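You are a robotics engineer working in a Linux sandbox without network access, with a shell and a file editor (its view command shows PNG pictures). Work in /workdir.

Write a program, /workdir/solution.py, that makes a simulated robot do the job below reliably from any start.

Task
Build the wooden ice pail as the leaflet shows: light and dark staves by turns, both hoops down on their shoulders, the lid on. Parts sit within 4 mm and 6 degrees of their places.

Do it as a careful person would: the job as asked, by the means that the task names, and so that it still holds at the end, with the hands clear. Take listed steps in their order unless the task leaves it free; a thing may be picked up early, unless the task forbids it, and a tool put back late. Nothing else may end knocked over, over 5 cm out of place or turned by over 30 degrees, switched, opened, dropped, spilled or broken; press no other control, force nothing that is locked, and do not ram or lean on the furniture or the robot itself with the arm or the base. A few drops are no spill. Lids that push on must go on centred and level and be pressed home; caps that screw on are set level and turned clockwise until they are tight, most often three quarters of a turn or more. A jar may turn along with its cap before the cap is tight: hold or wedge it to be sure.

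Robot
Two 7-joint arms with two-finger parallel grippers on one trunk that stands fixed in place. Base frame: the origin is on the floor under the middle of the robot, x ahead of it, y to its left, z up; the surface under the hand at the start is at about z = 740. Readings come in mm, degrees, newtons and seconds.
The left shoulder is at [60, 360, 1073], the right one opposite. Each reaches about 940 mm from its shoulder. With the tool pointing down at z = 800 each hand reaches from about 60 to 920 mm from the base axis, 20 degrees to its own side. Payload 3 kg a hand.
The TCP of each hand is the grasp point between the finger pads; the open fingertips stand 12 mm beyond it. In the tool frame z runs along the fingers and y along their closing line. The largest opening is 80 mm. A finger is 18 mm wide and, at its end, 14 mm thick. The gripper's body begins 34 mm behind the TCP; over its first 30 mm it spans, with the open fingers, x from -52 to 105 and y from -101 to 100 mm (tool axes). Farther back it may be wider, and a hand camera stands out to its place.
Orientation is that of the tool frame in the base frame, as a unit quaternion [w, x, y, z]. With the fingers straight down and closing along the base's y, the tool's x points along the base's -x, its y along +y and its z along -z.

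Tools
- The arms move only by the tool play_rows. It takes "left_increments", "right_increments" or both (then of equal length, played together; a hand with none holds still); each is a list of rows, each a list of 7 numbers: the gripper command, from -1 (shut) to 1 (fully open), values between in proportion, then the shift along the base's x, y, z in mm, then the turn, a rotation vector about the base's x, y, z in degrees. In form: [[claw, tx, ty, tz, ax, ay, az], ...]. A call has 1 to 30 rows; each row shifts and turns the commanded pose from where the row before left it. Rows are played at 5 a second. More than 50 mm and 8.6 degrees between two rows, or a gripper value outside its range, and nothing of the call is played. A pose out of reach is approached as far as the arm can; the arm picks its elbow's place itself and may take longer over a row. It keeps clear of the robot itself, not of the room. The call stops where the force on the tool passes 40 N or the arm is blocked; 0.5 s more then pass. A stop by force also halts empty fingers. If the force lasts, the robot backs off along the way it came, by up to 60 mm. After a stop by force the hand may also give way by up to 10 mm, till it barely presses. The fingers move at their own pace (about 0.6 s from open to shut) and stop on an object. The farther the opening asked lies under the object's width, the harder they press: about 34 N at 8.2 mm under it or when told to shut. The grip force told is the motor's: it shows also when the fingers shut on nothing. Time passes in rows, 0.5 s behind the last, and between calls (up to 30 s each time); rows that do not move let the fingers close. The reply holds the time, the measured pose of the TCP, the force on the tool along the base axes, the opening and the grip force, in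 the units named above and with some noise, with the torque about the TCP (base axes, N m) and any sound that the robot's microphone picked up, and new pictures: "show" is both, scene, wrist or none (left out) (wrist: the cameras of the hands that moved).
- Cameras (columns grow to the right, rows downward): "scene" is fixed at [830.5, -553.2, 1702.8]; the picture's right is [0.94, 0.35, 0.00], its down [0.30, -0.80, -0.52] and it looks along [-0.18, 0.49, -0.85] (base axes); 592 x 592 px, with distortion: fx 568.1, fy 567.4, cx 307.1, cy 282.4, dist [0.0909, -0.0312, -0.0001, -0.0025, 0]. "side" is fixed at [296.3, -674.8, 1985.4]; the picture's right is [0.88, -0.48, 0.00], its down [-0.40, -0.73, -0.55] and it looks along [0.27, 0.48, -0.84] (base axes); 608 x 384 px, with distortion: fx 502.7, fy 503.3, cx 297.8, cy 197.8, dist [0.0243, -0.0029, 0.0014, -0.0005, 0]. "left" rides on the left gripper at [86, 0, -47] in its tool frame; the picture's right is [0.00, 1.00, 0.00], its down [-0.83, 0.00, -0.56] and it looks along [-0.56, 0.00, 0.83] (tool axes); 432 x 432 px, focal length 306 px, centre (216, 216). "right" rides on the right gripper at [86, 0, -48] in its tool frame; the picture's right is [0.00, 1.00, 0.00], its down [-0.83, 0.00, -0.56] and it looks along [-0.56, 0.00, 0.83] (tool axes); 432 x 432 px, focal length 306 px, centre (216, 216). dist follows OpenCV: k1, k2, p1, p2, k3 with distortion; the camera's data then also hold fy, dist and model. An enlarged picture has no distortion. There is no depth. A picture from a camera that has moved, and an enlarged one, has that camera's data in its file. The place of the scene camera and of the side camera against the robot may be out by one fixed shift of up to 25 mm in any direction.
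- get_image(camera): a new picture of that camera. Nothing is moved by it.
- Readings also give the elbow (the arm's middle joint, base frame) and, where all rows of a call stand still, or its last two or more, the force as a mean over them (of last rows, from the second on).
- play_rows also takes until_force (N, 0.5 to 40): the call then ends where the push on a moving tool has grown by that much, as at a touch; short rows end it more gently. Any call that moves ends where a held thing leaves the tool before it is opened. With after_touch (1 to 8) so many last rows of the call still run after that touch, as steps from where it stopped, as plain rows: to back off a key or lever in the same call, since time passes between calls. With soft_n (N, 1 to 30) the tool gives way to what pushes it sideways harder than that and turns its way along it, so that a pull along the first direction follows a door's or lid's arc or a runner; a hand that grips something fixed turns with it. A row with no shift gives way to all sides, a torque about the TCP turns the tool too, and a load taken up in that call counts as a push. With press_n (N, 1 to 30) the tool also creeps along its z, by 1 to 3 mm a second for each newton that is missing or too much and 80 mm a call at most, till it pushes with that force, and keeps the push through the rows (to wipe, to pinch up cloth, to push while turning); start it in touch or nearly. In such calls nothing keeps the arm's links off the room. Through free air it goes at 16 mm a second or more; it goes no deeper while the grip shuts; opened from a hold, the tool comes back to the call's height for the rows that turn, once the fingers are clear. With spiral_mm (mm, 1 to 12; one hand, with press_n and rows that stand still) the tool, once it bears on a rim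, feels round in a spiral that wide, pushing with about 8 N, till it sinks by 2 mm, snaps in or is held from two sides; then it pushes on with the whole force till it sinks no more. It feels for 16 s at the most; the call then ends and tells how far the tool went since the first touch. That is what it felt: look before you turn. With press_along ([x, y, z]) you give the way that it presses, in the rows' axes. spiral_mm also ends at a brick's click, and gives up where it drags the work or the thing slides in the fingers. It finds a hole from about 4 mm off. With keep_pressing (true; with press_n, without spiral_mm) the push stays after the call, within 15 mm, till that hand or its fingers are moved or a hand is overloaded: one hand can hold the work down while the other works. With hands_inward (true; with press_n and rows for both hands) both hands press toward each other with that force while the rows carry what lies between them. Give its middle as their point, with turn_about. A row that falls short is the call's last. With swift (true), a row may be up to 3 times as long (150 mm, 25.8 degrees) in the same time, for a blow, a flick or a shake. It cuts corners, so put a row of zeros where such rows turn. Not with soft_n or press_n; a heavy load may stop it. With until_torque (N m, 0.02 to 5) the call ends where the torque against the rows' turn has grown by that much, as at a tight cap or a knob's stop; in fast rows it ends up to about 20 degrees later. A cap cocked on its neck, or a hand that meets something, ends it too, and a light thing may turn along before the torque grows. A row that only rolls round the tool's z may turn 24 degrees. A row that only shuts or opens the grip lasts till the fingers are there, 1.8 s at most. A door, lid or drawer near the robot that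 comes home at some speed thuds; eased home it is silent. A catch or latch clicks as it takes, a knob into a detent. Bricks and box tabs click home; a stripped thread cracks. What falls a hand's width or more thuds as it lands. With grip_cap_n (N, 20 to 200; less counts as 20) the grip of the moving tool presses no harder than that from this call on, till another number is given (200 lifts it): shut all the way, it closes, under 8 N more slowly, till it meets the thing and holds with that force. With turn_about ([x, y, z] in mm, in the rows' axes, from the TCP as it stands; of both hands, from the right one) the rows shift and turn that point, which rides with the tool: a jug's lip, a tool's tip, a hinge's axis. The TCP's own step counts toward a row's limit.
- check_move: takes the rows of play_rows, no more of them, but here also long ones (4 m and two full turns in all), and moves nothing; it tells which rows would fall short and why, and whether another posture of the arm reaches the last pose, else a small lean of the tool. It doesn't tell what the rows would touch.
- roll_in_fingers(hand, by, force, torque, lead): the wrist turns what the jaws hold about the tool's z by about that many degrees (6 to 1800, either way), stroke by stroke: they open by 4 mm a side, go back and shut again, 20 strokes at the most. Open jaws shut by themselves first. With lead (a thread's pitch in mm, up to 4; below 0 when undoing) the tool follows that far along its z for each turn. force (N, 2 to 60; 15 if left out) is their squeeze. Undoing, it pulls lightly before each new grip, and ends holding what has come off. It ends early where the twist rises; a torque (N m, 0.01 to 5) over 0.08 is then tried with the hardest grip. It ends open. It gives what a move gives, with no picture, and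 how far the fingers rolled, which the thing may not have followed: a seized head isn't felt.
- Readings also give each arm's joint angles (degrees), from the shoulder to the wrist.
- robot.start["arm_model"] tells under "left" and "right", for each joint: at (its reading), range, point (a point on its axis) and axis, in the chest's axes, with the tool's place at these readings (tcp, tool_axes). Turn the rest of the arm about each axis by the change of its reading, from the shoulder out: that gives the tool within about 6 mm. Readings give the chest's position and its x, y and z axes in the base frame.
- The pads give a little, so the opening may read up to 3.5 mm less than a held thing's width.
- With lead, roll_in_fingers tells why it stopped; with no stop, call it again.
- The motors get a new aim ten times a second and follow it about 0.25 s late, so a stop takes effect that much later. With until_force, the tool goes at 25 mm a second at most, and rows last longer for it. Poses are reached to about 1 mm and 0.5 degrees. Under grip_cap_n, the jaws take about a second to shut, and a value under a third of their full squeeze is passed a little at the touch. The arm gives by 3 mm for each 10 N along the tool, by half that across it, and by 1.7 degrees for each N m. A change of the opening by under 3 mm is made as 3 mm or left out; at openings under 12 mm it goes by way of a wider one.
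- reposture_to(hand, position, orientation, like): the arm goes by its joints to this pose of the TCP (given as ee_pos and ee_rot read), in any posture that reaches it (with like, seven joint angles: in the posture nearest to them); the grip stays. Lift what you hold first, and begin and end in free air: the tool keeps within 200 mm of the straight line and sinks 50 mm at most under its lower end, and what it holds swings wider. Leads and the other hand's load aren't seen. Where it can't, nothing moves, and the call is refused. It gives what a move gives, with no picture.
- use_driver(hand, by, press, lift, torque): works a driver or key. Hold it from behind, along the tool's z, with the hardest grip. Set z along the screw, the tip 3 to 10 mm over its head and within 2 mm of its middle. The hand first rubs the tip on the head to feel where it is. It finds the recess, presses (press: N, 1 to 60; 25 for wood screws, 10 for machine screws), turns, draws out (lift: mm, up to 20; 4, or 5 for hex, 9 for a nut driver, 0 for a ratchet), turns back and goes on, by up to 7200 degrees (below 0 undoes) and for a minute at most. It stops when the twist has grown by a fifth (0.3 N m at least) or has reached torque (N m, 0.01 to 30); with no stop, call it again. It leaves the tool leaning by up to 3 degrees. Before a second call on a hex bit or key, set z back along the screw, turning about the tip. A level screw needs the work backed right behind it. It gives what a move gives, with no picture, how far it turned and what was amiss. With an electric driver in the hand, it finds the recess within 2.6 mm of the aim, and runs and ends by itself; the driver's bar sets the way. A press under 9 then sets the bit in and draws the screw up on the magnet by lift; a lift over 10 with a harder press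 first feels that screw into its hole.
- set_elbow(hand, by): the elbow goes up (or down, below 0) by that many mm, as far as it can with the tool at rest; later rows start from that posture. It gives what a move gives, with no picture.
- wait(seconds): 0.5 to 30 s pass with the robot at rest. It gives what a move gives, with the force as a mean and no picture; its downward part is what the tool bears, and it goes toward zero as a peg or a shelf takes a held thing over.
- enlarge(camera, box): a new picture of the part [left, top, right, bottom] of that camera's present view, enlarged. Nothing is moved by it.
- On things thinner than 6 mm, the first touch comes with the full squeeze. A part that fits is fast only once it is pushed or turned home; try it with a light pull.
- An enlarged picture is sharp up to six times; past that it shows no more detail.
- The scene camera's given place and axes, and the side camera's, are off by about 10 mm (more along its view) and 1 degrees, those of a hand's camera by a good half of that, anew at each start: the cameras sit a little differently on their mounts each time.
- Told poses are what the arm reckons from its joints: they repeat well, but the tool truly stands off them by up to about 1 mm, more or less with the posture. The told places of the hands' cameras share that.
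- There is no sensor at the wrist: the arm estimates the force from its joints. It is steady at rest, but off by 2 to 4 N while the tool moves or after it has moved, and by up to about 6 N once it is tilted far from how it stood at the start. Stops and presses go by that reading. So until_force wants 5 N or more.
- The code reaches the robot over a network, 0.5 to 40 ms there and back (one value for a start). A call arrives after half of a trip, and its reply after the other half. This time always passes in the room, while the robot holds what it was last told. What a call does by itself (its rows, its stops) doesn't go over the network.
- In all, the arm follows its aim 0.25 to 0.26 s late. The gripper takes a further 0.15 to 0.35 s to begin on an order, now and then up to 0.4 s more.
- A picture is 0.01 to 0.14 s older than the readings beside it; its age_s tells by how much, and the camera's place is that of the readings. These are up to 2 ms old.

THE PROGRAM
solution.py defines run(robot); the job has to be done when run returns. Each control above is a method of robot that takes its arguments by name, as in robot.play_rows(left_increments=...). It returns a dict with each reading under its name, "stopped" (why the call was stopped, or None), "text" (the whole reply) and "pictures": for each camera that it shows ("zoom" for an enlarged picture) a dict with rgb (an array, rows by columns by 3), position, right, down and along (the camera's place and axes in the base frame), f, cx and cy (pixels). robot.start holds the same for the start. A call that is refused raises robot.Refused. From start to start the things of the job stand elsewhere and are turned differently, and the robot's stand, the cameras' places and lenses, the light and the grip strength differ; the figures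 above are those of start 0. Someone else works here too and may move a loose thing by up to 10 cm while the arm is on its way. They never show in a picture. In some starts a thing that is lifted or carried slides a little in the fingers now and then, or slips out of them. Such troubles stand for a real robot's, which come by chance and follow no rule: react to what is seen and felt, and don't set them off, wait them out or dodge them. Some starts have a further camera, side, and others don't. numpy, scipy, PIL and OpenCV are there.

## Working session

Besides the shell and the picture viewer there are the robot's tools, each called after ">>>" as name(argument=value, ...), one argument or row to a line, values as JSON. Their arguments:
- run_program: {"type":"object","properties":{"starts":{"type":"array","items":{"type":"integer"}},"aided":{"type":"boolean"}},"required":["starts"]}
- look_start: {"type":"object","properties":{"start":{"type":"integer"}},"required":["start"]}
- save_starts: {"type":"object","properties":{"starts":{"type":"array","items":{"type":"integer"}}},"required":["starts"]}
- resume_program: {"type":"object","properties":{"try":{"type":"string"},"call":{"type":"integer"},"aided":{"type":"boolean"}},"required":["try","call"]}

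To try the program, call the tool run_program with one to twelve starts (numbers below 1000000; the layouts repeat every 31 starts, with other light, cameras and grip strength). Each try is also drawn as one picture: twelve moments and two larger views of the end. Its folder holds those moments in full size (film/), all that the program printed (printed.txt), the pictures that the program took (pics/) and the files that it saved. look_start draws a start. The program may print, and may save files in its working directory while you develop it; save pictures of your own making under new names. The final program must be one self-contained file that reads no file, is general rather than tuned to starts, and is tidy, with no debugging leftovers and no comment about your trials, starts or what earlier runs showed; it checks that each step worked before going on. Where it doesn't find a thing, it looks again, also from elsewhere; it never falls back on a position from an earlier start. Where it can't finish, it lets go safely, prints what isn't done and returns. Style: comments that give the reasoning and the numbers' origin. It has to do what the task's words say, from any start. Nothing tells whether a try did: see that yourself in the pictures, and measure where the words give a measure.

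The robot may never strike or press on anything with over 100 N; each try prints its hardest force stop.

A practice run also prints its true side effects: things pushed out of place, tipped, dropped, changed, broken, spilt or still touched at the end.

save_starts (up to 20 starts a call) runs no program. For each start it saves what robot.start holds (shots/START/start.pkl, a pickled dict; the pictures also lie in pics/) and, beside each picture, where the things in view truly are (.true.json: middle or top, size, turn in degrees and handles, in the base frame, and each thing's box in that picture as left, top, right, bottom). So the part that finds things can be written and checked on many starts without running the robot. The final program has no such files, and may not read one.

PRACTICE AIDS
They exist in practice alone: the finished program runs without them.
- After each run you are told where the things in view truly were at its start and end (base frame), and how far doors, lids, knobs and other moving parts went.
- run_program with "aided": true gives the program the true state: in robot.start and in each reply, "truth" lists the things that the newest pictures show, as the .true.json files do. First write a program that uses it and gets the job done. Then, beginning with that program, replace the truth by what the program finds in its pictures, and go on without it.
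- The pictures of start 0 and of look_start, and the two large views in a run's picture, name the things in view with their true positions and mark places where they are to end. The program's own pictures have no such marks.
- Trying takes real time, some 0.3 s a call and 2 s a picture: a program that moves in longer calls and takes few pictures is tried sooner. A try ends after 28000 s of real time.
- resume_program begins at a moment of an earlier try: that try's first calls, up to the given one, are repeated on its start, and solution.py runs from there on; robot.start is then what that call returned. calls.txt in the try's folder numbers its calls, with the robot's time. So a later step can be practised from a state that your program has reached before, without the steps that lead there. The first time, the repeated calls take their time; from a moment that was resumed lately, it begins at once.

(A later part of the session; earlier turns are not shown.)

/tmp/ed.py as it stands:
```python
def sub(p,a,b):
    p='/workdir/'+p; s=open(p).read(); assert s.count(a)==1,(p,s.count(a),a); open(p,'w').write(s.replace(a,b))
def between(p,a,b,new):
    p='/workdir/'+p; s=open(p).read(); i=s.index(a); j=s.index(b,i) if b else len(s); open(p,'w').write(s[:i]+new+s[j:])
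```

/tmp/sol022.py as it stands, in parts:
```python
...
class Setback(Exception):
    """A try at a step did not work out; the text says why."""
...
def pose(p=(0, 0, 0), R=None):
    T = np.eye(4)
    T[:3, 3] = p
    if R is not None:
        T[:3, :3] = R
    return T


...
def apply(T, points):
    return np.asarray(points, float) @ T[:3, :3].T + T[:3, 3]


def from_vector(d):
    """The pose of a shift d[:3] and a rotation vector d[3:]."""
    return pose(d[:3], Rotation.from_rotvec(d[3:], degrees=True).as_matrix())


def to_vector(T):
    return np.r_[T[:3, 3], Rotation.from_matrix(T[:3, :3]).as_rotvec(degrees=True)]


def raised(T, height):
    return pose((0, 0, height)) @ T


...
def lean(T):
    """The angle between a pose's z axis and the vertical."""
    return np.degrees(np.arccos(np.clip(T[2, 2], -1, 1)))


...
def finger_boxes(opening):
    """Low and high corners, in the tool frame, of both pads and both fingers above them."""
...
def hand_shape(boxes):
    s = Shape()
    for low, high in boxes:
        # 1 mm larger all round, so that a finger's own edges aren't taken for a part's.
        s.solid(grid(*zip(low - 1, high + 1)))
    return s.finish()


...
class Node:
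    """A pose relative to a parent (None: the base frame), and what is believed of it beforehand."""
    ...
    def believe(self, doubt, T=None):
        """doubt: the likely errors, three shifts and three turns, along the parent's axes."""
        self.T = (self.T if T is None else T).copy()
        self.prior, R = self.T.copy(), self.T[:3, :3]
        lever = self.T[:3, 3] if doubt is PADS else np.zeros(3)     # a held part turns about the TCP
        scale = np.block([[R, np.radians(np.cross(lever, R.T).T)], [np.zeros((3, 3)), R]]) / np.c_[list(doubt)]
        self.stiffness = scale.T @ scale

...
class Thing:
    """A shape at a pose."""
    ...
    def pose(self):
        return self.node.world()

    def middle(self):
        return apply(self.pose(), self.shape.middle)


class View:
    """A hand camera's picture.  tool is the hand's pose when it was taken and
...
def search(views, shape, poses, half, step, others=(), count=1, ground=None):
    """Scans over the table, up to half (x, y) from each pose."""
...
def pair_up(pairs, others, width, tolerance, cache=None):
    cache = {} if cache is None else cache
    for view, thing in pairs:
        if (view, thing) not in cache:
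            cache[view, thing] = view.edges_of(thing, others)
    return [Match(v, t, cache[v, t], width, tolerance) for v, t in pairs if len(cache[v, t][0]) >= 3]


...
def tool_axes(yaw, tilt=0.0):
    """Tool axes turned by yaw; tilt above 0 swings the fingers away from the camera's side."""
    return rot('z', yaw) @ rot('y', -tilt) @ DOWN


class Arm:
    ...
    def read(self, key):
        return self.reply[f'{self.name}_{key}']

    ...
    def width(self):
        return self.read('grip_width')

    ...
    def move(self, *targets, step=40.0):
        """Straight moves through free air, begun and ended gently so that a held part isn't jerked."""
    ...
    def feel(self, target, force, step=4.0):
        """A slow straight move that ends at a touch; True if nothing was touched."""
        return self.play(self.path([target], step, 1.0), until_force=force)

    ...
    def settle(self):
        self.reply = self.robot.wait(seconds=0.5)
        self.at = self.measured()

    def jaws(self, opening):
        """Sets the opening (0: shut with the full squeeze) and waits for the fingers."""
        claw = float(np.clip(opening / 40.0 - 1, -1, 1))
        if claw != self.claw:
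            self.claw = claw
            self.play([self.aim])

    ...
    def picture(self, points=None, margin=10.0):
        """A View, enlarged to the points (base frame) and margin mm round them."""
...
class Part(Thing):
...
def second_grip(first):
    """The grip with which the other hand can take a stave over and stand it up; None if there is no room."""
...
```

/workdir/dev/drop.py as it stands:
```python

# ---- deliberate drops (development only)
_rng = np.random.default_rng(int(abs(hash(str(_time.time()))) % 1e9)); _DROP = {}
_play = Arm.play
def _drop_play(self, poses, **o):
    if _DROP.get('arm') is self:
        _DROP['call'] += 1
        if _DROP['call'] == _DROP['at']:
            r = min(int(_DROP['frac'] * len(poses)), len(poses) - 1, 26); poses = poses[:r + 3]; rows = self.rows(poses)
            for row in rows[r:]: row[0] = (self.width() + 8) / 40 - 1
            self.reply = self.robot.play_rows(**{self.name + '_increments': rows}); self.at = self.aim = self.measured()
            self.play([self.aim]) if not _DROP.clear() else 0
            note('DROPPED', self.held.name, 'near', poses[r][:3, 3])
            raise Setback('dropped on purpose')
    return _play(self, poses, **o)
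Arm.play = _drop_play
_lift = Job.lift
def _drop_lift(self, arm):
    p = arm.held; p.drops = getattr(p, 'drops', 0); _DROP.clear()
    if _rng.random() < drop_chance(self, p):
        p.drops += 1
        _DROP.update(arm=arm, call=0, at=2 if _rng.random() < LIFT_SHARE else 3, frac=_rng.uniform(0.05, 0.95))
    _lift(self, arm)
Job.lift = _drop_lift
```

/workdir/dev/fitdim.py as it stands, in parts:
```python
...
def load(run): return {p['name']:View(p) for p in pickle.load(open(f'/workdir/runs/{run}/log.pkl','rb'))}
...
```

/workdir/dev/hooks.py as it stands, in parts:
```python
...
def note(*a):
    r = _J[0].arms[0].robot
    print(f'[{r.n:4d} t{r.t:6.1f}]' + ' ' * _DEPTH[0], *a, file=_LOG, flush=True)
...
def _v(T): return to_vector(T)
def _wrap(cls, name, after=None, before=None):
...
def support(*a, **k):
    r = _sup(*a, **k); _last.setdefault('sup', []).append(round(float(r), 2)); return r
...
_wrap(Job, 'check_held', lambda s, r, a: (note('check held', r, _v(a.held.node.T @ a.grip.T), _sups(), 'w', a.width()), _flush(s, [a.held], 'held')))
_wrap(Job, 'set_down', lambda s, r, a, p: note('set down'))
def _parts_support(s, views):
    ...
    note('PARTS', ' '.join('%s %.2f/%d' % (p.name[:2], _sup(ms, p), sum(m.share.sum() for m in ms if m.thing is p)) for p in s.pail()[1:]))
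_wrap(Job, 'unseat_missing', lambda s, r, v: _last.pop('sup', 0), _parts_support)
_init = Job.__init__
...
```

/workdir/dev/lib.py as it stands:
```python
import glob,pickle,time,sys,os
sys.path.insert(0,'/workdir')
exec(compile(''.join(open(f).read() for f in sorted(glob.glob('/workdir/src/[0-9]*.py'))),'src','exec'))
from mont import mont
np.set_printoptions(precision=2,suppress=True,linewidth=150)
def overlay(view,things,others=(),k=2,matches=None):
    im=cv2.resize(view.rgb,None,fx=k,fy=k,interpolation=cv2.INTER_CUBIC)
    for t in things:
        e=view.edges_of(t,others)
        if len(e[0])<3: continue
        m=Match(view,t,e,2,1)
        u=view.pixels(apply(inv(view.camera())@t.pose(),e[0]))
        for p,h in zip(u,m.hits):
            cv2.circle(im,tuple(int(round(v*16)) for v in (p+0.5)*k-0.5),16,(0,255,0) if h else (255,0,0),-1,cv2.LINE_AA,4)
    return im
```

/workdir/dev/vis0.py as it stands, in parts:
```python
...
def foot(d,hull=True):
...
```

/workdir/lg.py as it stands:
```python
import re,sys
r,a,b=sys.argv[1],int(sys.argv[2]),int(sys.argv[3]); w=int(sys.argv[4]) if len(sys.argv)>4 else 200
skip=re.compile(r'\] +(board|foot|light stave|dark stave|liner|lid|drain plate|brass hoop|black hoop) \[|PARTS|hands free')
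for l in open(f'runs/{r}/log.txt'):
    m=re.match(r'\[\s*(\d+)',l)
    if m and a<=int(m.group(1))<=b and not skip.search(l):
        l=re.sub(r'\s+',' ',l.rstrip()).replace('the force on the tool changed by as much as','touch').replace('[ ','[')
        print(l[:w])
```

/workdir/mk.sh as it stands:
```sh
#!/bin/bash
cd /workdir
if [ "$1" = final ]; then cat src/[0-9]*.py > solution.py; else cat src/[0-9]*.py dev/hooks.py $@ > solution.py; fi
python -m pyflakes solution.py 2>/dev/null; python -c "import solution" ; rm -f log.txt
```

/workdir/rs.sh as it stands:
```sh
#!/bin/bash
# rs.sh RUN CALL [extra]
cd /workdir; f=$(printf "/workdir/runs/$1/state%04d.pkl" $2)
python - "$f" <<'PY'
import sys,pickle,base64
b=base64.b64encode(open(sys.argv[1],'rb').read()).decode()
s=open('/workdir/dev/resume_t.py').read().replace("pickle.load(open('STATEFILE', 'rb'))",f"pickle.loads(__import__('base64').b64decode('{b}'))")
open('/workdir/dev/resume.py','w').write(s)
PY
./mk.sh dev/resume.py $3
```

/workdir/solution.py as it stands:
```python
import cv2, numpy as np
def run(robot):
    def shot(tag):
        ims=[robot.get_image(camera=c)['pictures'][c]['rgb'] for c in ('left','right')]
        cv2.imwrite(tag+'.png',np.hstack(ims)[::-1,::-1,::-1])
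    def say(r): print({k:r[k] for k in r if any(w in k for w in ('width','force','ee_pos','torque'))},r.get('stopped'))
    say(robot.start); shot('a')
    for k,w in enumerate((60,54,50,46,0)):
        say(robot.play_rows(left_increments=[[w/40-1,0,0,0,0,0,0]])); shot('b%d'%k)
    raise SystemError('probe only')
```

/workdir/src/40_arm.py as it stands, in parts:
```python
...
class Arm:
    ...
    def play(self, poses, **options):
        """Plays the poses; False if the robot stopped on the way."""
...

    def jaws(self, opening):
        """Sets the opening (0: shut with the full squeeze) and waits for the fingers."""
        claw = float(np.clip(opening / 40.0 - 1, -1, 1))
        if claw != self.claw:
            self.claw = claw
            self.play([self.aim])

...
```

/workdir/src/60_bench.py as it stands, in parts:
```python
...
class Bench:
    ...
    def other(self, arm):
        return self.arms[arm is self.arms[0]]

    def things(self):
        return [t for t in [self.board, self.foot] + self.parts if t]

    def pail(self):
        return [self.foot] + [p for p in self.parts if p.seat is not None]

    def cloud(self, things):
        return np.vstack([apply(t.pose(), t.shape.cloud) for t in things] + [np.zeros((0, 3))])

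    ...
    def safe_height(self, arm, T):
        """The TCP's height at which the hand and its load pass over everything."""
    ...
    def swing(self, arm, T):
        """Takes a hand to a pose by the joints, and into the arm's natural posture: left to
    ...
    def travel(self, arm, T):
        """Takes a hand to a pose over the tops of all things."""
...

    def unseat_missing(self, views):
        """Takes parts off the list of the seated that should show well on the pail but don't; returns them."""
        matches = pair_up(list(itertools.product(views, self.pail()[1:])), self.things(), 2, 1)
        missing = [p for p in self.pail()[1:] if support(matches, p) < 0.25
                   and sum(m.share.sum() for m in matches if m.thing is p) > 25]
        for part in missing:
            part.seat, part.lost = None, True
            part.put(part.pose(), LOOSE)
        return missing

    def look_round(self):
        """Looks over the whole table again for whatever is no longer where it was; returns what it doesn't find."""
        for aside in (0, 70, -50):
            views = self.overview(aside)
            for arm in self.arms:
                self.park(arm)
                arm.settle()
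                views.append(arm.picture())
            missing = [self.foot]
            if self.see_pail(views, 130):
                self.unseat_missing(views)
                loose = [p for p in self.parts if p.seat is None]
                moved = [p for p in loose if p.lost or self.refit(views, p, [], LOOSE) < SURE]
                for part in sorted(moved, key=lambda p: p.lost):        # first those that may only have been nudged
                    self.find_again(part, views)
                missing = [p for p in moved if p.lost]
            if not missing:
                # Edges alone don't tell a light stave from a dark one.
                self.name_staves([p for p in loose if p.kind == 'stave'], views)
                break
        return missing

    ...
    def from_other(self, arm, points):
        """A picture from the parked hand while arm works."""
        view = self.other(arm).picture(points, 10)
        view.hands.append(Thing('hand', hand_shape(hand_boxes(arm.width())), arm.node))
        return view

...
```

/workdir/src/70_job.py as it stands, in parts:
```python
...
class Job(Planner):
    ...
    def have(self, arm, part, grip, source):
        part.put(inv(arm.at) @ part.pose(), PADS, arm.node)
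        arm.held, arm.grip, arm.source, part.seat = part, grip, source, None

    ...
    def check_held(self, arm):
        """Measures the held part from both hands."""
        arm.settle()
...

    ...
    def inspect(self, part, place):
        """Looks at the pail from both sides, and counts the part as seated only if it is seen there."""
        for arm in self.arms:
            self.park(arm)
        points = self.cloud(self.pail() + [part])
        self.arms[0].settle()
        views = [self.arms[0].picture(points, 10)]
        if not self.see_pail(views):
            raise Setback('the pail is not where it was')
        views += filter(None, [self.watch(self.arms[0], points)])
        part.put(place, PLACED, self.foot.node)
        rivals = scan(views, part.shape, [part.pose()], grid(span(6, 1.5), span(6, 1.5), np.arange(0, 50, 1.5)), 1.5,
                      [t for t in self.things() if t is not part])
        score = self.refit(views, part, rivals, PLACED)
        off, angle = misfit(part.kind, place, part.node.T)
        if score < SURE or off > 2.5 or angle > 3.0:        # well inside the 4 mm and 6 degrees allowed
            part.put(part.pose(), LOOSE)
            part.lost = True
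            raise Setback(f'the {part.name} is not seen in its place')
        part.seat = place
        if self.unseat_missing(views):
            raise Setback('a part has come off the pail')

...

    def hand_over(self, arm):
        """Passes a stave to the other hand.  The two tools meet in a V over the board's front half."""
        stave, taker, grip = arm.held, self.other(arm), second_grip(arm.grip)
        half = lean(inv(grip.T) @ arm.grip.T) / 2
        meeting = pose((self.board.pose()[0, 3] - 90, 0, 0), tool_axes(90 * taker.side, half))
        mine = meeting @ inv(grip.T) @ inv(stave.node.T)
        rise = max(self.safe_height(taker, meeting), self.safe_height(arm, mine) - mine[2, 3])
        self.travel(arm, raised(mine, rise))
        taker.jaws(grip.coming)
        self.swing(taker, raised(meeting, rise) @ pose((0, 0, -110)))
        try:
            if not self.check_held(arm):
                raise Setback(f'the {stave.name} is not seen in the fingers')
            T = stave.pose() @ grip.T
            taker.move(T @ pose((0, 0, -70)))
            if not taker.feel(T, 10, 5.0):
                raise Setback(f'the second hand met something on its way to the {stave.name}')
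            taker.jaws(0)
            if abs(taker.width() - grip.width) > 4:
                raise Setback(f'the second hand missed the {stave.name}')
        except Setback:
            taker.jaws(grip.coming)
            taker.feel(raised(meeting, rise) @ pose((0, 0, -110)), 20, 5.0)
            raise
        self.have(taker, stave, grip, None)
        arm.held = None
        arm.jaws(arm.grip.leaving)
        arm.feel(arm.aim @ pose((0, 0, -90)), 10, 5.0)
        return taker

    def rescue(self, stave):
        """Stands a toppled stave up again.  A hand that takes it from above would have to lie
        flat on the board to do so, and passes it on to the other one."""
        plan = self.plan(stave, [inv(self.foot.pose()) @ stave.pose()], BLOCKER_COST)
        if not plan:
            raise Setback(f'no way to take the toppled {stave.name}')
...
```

```bash
cd /workdir && cp /tmp/sol022.py solution.py; head -c 1500 runs/023_start37/printed.txt; python -c "
import cv2,numpy as np
d='runs/023_start37/'
cv2.imwrite('v/a.png',cv2.resize(np.vstack([cv2.imread(d+n+'.png') for n in ('a','b1')]),None,fx=1.5,fy=1.5))"
```

```text
{'left_ee_pos': [690.3, 1.1, 957.1], 'left_contact_force': [1.2, -1.3, -0.7], 'left_wrist_torque': [-0.01, 0.26, -0.12], 'left_grip_width': 69.0, 'left_finger_force': 0.0, 'right_ee_pos': [688.3, -67.7, 911.2], 'right_contact_force': [-0.2, -1.9, 2.9], 'right_wrist_torque': [-0.24, -0.08, -0.18], 'right_grip_width': 51.6, 'right_finger_force': 31.8} None
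{'left_ee_pos': [690.2, 0.9, 957.0], 'left_contact_force': [1.4, -1.3, -0.8], 'left_mean force': [1.38, -1.29, -0.85], 'left_wrist_torque': [0.02, 0.28, -0.13], 'left_grip_width': 60.0, 'left_finger_force': 0.0, 'right_ee_pos': [688.4, -67.8, 911.1], 'right_contact_force': [-0.2, -1.8, 2.9], 'right_mean force': [-0.2, -1.8, 2.93], 'right_wrist_torque': [-0.25, -0.08, -0.18], 'right_grip_width': 51.6, 'right_finger_force': 31.8} None
{'left_ee_pos': [690.2, 0.9, 957.0], 'left_contact_force': [1.4, -1.3, -0.9], 'left_mean force': [1.39, -1.3, -0.86], 'left_wrist_torque': [0.0, 0.26, -0.15], 'left_grip_width': 54.0, 'left_finger_force': 0.0, 'right_ee_pos': [688.4, -67.8, 911.1], 'right_contact_force': [-0.2, -1.8, 2.8], 'right_mean force': [-0.22, -1.78, 2.87], 'right_wrist_torque': [-0.24, -0.07, -0.17], 'right_grip_width': 51.6, 'right_finger_force': 31.9} None
{'left_ee_pos': [690.2, 1.0, 957.2], 'left_contact_force': [1.3, -1.2, -1.0], 'left_mean force': [1.37, -1.23, -0.97], 'left_wrist_torque': [-0.03, 0.26, -0.14], 'left_grip_width': 50.0, 'left_finger_force': 0.1, 'right_ee_pos': [688.2, -67.7, 911.4], 'right_contact_fo
```

View /workdir/v/a.png

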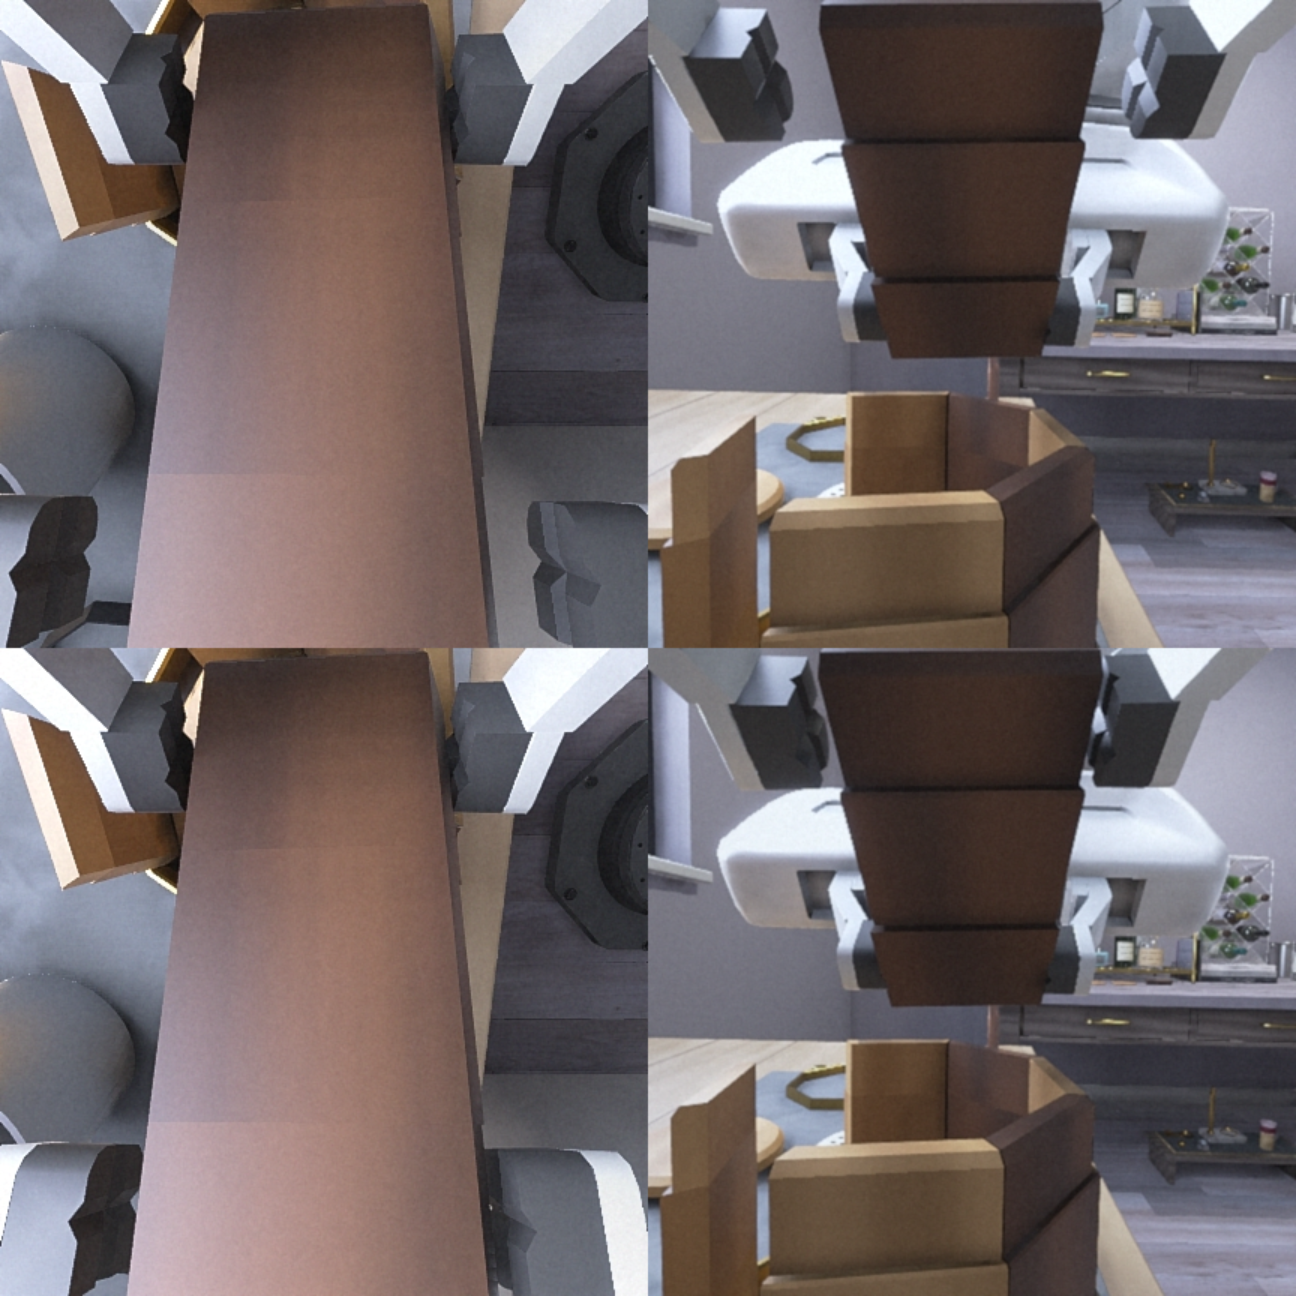

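```bash
cd /workdir && for f in runs/01[89]*/log.txt runs/022*/log.txt; do python - $f <<'EOF'
import sys,re
L=open(sys.argv[1]).read().split('\n'); last=None
for i,l in enumerate(L):
    if ' took ' in l: last=l
    if 'STOP' in l and 'held thing left' in l:
        nxt=[m for m in L[i:i+40] if ' again ' in m or 'SETBACK' in m][:2]
        print(sys.argv[1][5:-8],re.search(r'took (.*) w',last).group(1)[:12],'| took',last[:14],'slip',l[:14],re.findall(r'\[[^\]]*\]',l)[2],'|',[re.sub(r'\s+',' ',m[14:110]) for m in nxt if 'again' in m])
EOF
done
```

```text
018_start10 dark stave | took [ 231 t 353.7] slip [ 233 t 356.5] [626.7, -214.6, 895.7] | []
018_start14 brass hoop | took [ 369 t 565.5] slip [ 372 t 571.4] [783.4, -239.0, 930.9] | []
019_start10 brass hoop | took [ 390 t 590.6] slip [ 391 t 592.4] [713.2, -338.1, 780.6] | []
019_start10 brass hoop | took [ 425 t 675.4] slip [ 427 t 679.3] [712.4, -335.3, 919.2] | []
019_start21 light stave | took [ 182 t 278.0] slip [ 184 t 281.4] [605.5, 360.8, 975.4] | []
019_start21 light stave | took [ 217 t 337.1] slip [ 220 t 344.9] [694.8, 154.3, 997.1] | []
019_start30 dark stave | took [ 251 t 378.6] slip [ 253 t 382.0] [674.1, -165.5, 949.1] | []
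022_start36 light stave | took [ 152 t 232.5] slip [ 154 t 235.4] [626.3, 200.6, 904.6] | [' again light stave found [624.39 201.74 805.27] lean 0 xz -0.00 [0.85, 0.85, 0.84, 0.84, 0.76, ']
022_start37 dark stave | took [ 286 t 432.6] slip [ 288 t 436.1] [664.4, -348.3, 944.0] | [' again dark stave found [ 592.62 -349.04 747.53] lean 109 xz -0.95 [0.85, 0.85, 0.85, 0.7, 0.6']
022_start37 dark stave | took [ 327 t 518.0] slip [ 340 t 539.7] [689.4, 1.0, 957.0] | [' again dark stave LOST [ 592.82 -348.5 747.1 ] lean 109 xz -0.94 [0.42, 0.42, 0.42, 0.42, 0.4']
022_start47 brass hoop | took [ 410 t 610.1] slip [ 411 t 611.8] [749.5, -420.9, 780.8] | [' again brass hoop found [ 815.91 -390.94 752.61] lean 1 xz -0.02 [0.68, 0.68, 0.6, 0.6, 0.6, 0']
022_start60 liner | took [ 460 t 707.3] slip [ 462 t 710.8] [709.7, 178.8, 980.7] | [' again liner found [733.82 178.17 800.33] lean 1 xz 0.01 [0.66, 0.66, 0.61, 0.61, 0.61, 0.6]']
```

```bash
cd /workdir && cat > /tmp/e6.py <<'EOF'
exec(open('/tmp/ed.py').read())
between('src/70_job.py','    def hand_over(self, arm):','        self.have(taker, stave, grip, None)','''    def hand_over(self, arm):
        """Passes a stave to the other hand.  The two tools meet in a V over the board, beside the pail."""
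        stave, taker, grip = arm.held, self.other(arm), second_grip(arm.grip)
        half, y = lean(inv(grip.T) @ arm.grip.T) / 2, self.foot.middle()[1]
        spot = (self.board.pose()[0, 3] - 80, y - np.copysign(140, y), 0)
        meeting = pose(spot, tool_axes(90 * taker.side, half)) @ inv(grip.T)
        meeting = pose(spot - apply(meeting, stave.shape.middle)) @ meeting
        mine, theirs = meeting @ inv(stave.node.T), meeting @ grip.T
        rise = max(self.safe_height(arm, mine) - mine[2, 3], self.safe_height(taker, theirs) - theirs[2, 3])
        ready = raised(theirs, rise) @ pose((0, 0, -110))
        self.travel(arm, raised(mine, rise))
        taker.jaws(grip.coming)
        self.swing(taker, ready)
        try:
            if not self.check_held(arm):
                raise Setback(f'the {stave.name} is not seen in the fingers')
            taker.move(stave.pose() @ grip.T @ pose((0, 0, -60)))
            # A pad that touches first prises the stave out of the other hand, and the two arms'
            # reckonings differ by a millimetre or two: so the second hand goes by its own picture.
            taker.settle()
            view = self.from_other(arm, self.cloud([stave]))
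            view.tool.believe((2, 2, 2, 0.15, 0.15, 0.15))
            fit([(view, stave)], [view.tool], self.things())
            T = view.told @ inv(view.tool.T) @ stave.pose() @ grip.T
            if not (taker.feel(T @ pose((0, 0, -30)), 10, 5.0) and taker.feel(T, 10, 5.0)):
                raise Setback(f'the second hand met something on its way to the {stave.name}')
            taker.jaws(0)
            if abs(taker.width() - grip.width) > 4:
                raise Setback(f'the second hand missed the {stave.name}')
        except Setback:
            taker.jaws(grip.coming)
            taker.feel(ready, 20, 5.0)
            arm.settle()        # for a fresh reading of whether it still holds the stave
            raise
''')
between('src/60_bench.py','    def unseat_missing(','    def look_round(','''    def off_the_pail(self, views):
        """The parts that should show well on the pail, but don't."""
        matches = pair_up(list(itertools.product(views, self.pail()[1:])), self.things(), 2, 1)
        return [p for p in self.pail()[1:] if support(matches, p) < 0.25
                and sum(m.share.sum() for m in matches if m.thing is p) > 25]

''')
sub('src/60_bench.py','''                self.unseat_missing(views)
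''','''                for part in self.off_the_pail(views):
                    part.seat, part.lost = None, True
                    part.put(part.pose(), LOOSE)
''')
sub('src/70_job.py','''        if self.unseat_missing(views):
            raise Setback('a part has come off the pail')''','''        for other in self.off_the_pail(views):
            raise Setback(f'a {other.name} may have come off the pail')''')
sub('dev/hooks.py',"'unseat_missing'","'off_the_pail'")
EOF
python /tmp/e6.py; cat > /tmp/p5.py <<'EOF'
exec(open('/workdir/dev/fake.py').read())
ims=[]
for run in ['022_start37','021_start9','021_start21','021_start25','021_start14','021_start11','021_start30']:
    d='/workdir/runs/'+run; pics=pickle.load(open(d+'/pics.pkl','rb')); cases=pickle.load(open(d+'/cases.pkl','rb'))
    log=open(d+'/log.txt').read().split('\n')
    for i,l in enumerate(log):
        if 'hand over from' in l:
            m=[m for m in log[i:i+6] if 'check held' in m]
            if not m: continue
            n=int(m[0][1:5]); c=[c for c in cases if c['n']==n][0]
            v=View(pics[c['pic']][1],Node(c['mount'])); v.hands=[Thing('f',hand_shape(finger_boxes(c['width'])),v.tool)]
            st=Part('s','stave',c['things'][c['subject']][2])
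            v.tool.believe((2,2,2,.15,.15,.15)); s0=support(pair_up([(v,st)],[],2,1)); s=support(fit([(v,st)],[v.tool],[]))
            print(run,n,c['arm'],'%.2f %.2f'%(s0,s),to_vector(inv(v.told)@v.tool.T))
EOF
python /tmp/p5.py
```

```text
022_start37 337 left 0.43 0.76 [-0.54 -0.09  0.57  0.15  0.11  0.14]
021_start9 151 right 0.83 0.87 [ 0.38 -0.16 -0.41 -0.06 -0.12  0.03]
021_start9 199 right 0.85 0.86 [-0.15  0.1   0.17  0.05  0.03 -0.02]
021_start9 458 right 0.82 0.82 [-0.04  0.01  0.05  0.    0.01 -0.05]
021_start9 630 right 0.75 0.84 [ 0.11  0.39 -0.12  0.1  -0.01  0.08]
021_start21 152 right 0.65 0.81 [-1.1   0.48  1.46  0.14  0.22  0.12]
021_start21 325 right 0.79 0.80 [-0.17  0.04  0.15  0.02  0.07 -0.02]
021_start21 412 right 0.80 0.82 [-0.4   0.02  0.33  0.    0.14  0.07]
021_start25 109 right 0.64 0.83 [-1.02 -0.5   1.37 -0.19  0.14 -0.07]
021_start25 259 right 0.59 0.78 [-0.91  0.29  1.77  0.11  0.13 -0.22]
021_start25 484 right 0.63 0.84 [-1.07 -0.31  1.64 -0.05  0.13 -0.06]
021_start14 281 right 0.64 0.85 [ 1.82 -0.7  -2.46 -0.14 -0.31 -0.02]
021_start14 368 right 0.64 0.85 [ 0.56  0.49  0.3   0.26 -0.43  0.02]
021_start14 515 right 0.58 0.85 [-0.65 -0.02  2.79  0.22 -0.53  0.08]
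021_start11 150 right 0.81 0.82 [-0.2  -0.03  0.31 -0.01  0.04  0.03]
021_start11 302 left 0.74 0.82 [-0.99  0.02  1.08  0.    0.3  -0.05]
021_start11 449 right 0.76 0.86 [-0.83  0.14  1.02  0.07  0.19 -0.04]
021_start30 109 right 0.78 0.81 [-0.22 -0.11  0.33 -0.04  0.01 -0.05]
```

```bash
cd /workdir && ls runs/023_start37/pics | head -30; cat > /tmp/p6.py <<'EOF'
exec(open('/workdir/dev/fake.py').read())
from PIL import Image
d='/workdir/runs/022_start37'; cases=pickle.load(open(d+'/cases.pkl','rb')); c=[c for c in cases if c['n']==337][0]; c2=[c for c in cases if c['n']==336][0]
ims=[]
for f in sorted(glob.glob('/workdir/runs/023_start37/pics/*.png')):
    if 'left' not in f and 'right' not in f: continue
    j=json.load(open(f[:-4]+'.json')); j['rgb']=np.array(Image.open(f).convert('RGB'))
    v=View(j,Node((c if 'left' in f else c2)['mount']))
    st=Part('s','stave',c['things'][c['subject']][2]); st.node.believe((2,2,2,1,1,1))
    s=support(fit([(v,st)],[st.node],[]))
    print(f[-16:],'%.2f'%s,'tool in stave',to_vector(inv(st.pose())@v.told), 'believed',to_vector(inv(c['things'][c['subject']][2])@v.told))
    ims.append(overlay(v,[st],k=1))
cv2.imwrite('/workdir/v/a.png',np.vstack([np.hstack(ims[i:i+4]) for i in (0,4)])[::-1,::-1,::-1])
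EOF
python /tmp/p6.py
```

```text
385_left.json
385_left.png
386_right.json
386_right.png
388_left.json
388_left.png
389_right.json
389_right.png
391_left.json
391_left.png
392_right.json
392_right.png
394_left.json
394_left.png
395_right.json
395_right.png
397_left.json
397_left.png
398_right.json
398_right.png
400_left.json
400_left.png
401_right.json
401_right.png
ics/385_left.png 0.73 tool in stave [   8.35   -1.04  101.87 -179.78    1.04   -0.73] believed [   8.29   -1.48  101.72 -179.87    0.62    0.09]
cs/386_right.png 0.88 tool in stave [  2.98   0.29  18.51 108.44  -2.37 141.26] believed [  2.92   0.33  19.64 108.3   -2.3  141.05]
ics/388_left.png 0.71 tool in stave [   8.26   -0.94  101.79 -179.7     0.96   -0.72] believed [   8.17   -1.38  101.57 -179.86    0.6     0.09]
cs/389_right.png 0.87 tool in stave [  2.99   0.29  18.67 108.43  -2.35 141.28] believed [  2.91   0.24  19.64 108.3   -2.3  141.05]
ics/391_left.png 0.69 tool in stave [   8.32   -0.93  101.8  -179.68    1.07   -0.7 ] believed [   8.31   -1.39  101.58 -179.87    0.6     0.08]
cs/392_right.png 0.83 tool in stave [  2.92   0.3   19.75 108.56  -2.29 141.25] believed [  2.91   0.23  19.64 108.3   -2.3  141.05]
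ics/394_left.png 0.34 tool in stave [  9.09  -1.21 102.33 179.85  -0.77   0.12] believed [   8.15   -1.38  101.71 -179.87    0.61    0.1 ]
cs/395_right.png 0.33 tool in stave [  4.42  -0.17  16.86 107.25  -1.86 141.64] believed [  2.9    0.42  19.78 108.73  -2.31 140.56]
ics/397_left.png 0.29 tool in stave [  10.07   -1.47  102.53 -179.4    -0.06   -0.27] believed [   8.25   -1.49  101.5  -179.87    0.6     0.08]
cs/398_right.png 0.27 tool in stave [  3.14   0.05  19.88 106.88  -2.45 140.74] believed [  2.91   0.41  19.82 108.77  -2.32 140.52]
ics/400_left.png 0.26 tool in stave [  11.17   -2.45  102.97 -178.74    0.22    0.46] believed [   8.1    -1.6   101.49 -179.87    0.59    0.09]
cs/401_right.png 0.17 tool in stave [  2.8    0.3   21.79 107.15  -2.51 140.38] believed [  2.91   0.41  19.82 108.77  -2.32 140.52]
```

```bash
cd /workdir && cat > /tmp/e7.py <<'EOF'
exec(open('/tmp/ed.py').read())
sub('src/40_arm.py','''    def jaws(self, opening):''','''    def trim(self):
        """Moves on by what the tool lacks of its aim, which it reaches only to about 1 mm by itself."""
        goal, self.aim = self.aim, self.at
        self.play([goal])

    def jaws(self, opening):''')
sub('src/70_job.py','''            if not (taker.feel(T @ pose((0, 0, -30)), 10, 5.0) and taker.feel(T, 10, 5.0)):
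                raise Setback(f'the second hand met something on its way to the {stave.name}')
''','''            for back in (30, 0):
                if not taker.feel(T @ pose((0, 0, -back)), 10, 5.0):
                    raise Setback(f'the second hand met something on its way to the {stave.name}')
                taker.trim()
''')
sub('dev/hooks.py',"_wrap(Job, 'set_down',","_wrap(Arm, 'trim', lambda s, r: note('trimmed', _v(inv(s.aim) @ s.at)), lambda s: note('trim', _v(inv(s.aim) @ s.at)))\n_wrap(Job, 'set_down',")
EOF
python /tmp/e7.py; cat dev/resume_t.py; ls runs/022_start37/state*; ./rs.sh 022_start37 313
```

```text
def _resume(s):
    st = pickle.load(open('STATEFILE', 'rb'))
    for a, T, c in zip(s.arms, st['mounts'], st['claws']): a.mount.T = T; a.claw = c
    ts = [Part(n, k, T) for n, k, T, seat in st['things']]
    s.board, s.foot, s.parts = ts[0], ts[1], ts[2:]
    for t, (n, k, T, seat) in zip(ts, st['things']):
        t.seat = seat
        if seat is not None: t.put(seat, SEATED, s.foot.node)
Job.survey = _resume
runs/022_start37/state0041.pkl
runs/022_start37/state0075.pkl
runs/022_start37/state0103.pkl
runs/022_start37/state0137.pkl
runs/022_start37/state0172.pkl
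runs/022_start37/state0207.pkl
runs/022_start37/state0241.pkl
runs/022_start37/state0275.pkl
runs/022_start37/state0313.pkl
```

>>> resume_program(
  try="022_start37",
  call=313,
)

```text
start 37: the program ran to its end; ended at 930 s after 296 calls; force stops 0; side effects: none; picture: runs/024_start37/film.png
truly, at the start (base frame, mm): pail foot middle [808.0, -78.0, 764.0], turned -90.0 degrees; light stave middle [663.0, 28.0, 804.0], turned -90.0 degrees; dark stave middle [662.0, -182.0, 804.0], turned -90.0 degrees; light stave middle [663.0, 111.0, 804.0], turned -90.0 degrees; dark stave middle [662.0, -265.0, 804.0], turned -90.0 degrees; light stave middle [663.0, 194.0, 804.0], turned -90.0 degrees; dark stave middle [662.0, -348.0, 804.0], turned -90.0 degrees; light stave middle [663.0, 277.0, 804.0], turned -90.0 degrees; dark stave middle [662.0, -431.0, 804.0], turned -90.0 degrees; black hoop middle [842.0, 318.0, 757.0], turned -141.0 degrees; brass hoop middle [818.0, -412.0, 755.0], turned 137.0 degrees; steel liner middle [858.0, 82.0, 801.0], turned -90.0 degrees; drain plate middle [756.0, -242.0, 793.0], turned -90.0 degrees; pail lid middle [880.0, -236.0, 770.0], turned -90.0 degrees; grey work board middle [778.0, -78.0, 750.0], turned -90.0 degrees; door lever middle [439.0, 572.0, 1021.0], turned to -0.0 degrees (shut 0.0, open 40.0)
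truly, at the end (base frame, mm): pail foot middle [711.0, -66.0, 764.0], turned -82.0 degrees; light stave middle [653.0, -75.0, 814.0], turned -81.0 degrees; dark stave middle [664.0, -32.0, 814.0], turned -127.0 degrees; light stave middle [703.0, -9.0, 814.0], turned -172.0 degrees; dark stave middle [676.0, -113.0, 814.0], turned -37.0 degrees; light stave middle [720.0, -124.0, 814.0], turned 8.0 degrees; dark stave middle [747.0, -20.0, 814.0], turned 143.0 degrees; light stave middle [769.0, -58.0, 814.0], turned 98.0 degrees; dark stave middle [758.0, -101.0, 814.0], turned 53.0 degrees; black hoop middle [711.0, -66.0, 811.0], turned 98.0 degrees; brass hoop middle [711.0, -66.0, 851.0], turned -82.0 degrees; steel liner middle [712.0, -67.0, 831.0], turned -109.0 degrees; drain plate middle [712.0, -65.0, 827.0], turned -81.0 degrees; pail lid middle [712.0, -66.0, 897.0], turned -81.0 degrees; door lever middle [439.0, 572.0, 1021.0], turned to -0.0 degrees (shut 0.0, open 40.0)
truly, parts that move: door lever turns from 0 (shut) to 40 (open) degrees: -0 at the start, -0 to -0 on the way, -0 at the end; door turns from 0 (shut) to 100 (open) degrees: 0 at the start, 0 to 0 on the way, 0 at the end
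The pail is built.
calls 296 pics 61 robot time 927.5 real 1047 cpu 67 elbows 411.0 -484.1
```

```bash
cd /workdir && python lg.py 024_start37 0 60 200 | head -40
```

```text
[0 t 0.0] === add dark stave
[0 t 0.0] RESCUE dark stave [643.03 -348.76 771.87 146.27 -0.28 -104.18] lean 109
[2 t 0.0] plan dark stave right cost 7.6 slot -9 [643.03 -348.76] yaw 0>0 tilt 4>4 stretch 477 477 []
[6 t 476.9] look dark stave True [642.43 -348.29 773.1 146.71 0.33 -103.47] [0.75, 0.74, 0.58, 0.27, 0.46, 0.75]
[10 t 484.3] look dark stave True [642.57 -348.28 772.31 146.65 0.41 -103.72] [0.7, 0.55, 0.28, 0.37, 0.8]
[13 t 489.3] STOP row 7 (right hand): touch [-0.6, -0.7, 3.6] [626.0, -348.5, 762.0] w 72.8 []
[14 t 490.9] took dark stave w 51.8 f 31.9 inhand [-0.1 -0.2 -0.91 -0.08 0.01 0.02] [] F [-0.6, -0.3, 3.2]
[16 t 495.4] hand over from right [3.32 0.06 18.82 109.58 -0. 142.8 ] to [8.1 0. 101.5 180. -0. 0. ]
[18 t 500.1] swung right True [698.76 42.87 960.73] [45.8, 40.9, -28.5, 88.6, 83.3, 62.8, 67.1] [270.9, -200.2, 1264.1]
[21 t 504.7] swung left True [698.62 197.86 1024.71] [1.9, 22.6, 0.6, 102.0, 58.3, 67.9, -117.3] [258.2, 352.9, 1332.9]
[24 t 505.7] check held True [0.29 -0.2 -0.39 0.12 -3.15 0.14] [0.43, 0.74, 0.74] w 51.8
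[28 t 511.5] trim [0.8 0.19 -0.09 0.27 -0.09 0.08]
[29 t 512.2] trimmed [-0.5 0.19 -0.13 -0.24 -0.09 -0.2 ]
[30 t 514.2] trim [-0.1 -0.34 -0.42 -0.21 0.02 -0.31]
[31 t 514.9] trimmed [-0.88 -0.04 0.38 -0.05 0.09 0.52]
[34 t 521.8] handed 49.0 [-0.3, -1.2, 0.8] [0.66 -0.17 0.13 -0.02 -0.09 -0.5 ]
[37 t 527.5] plan dark stave left cost -0.2 slot 82 [779.22 184.92] yaw -91>-90 tilt 56>-0 stretch 556 651 []
[39 t 531.2] swung left True [779.39 192.35 1041.91] [9.8, 37.9, 4.9, 67.7, -3.0, 74.7, -75.9] [314.1, 309.0, 1272.1]
[43 t 534.4] check held True [1.89 0.14 -0.05 0.39 -0.42 0.06] [0.67, 0.67] w 48.8
[46 t 541.2] STOP row 13 (left hand): touch [1.2, -1.9, 1.7] [779.1, 191.0, 851.4] w 48.8 []
[51 t 549.1] set down
[51 t 549.1] set aside dark stave [779.25 185.04 749.95 0.1 -0.13 89.78] []
[51 t 549.1] === add dark stave
[52 t 549.1] plan dark stave left cost 2.7 slot 45 [742.6 -25.11] yaw -0>-37 tilt 8>8 stretch 626 670 []
[56 t 555.3] look dark stave True [779.67 184.65 749.6 -0.23 0.01 90.07] [0.73, 0.73]
[60 t 560.4] look dark stave True [779.7 184.69 749.37 -0.2 -0.03 89.98] [0.74, 0.75]
```

```bash
cd /workdir && cat > /tmp/e8.py <<'EOF'
exec(open('/tmp/ed.py').read())
sub('src/40_arm.py','''        """Moves on by what the tool lacks of its aim, which it reaches only to about 1 mm by itself."""
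        goal, self.aim = self.aim, self.at
''','''        """Moves on by what the tool lacks of its aim; but half of that is the joints' sticking, and is left."""
        goal, self.aim = self.aim, self.aim @ from_vector(0.5 * to_vector(inv(self.aim) @ self.at))
''')
EOF
python /tmp/e8.py; cat > dev/drop3.py <<'EOF'
LIFT_SHARE = 0.3
def drop_chance(s, p): return 0.7 if p.kind != 'stave' and p.drops < 1 and len(s.pail()) > 8 else 0
EOF
./mk.sh dev/drop.py dev/drop3.py
```

```text
(no output)
```

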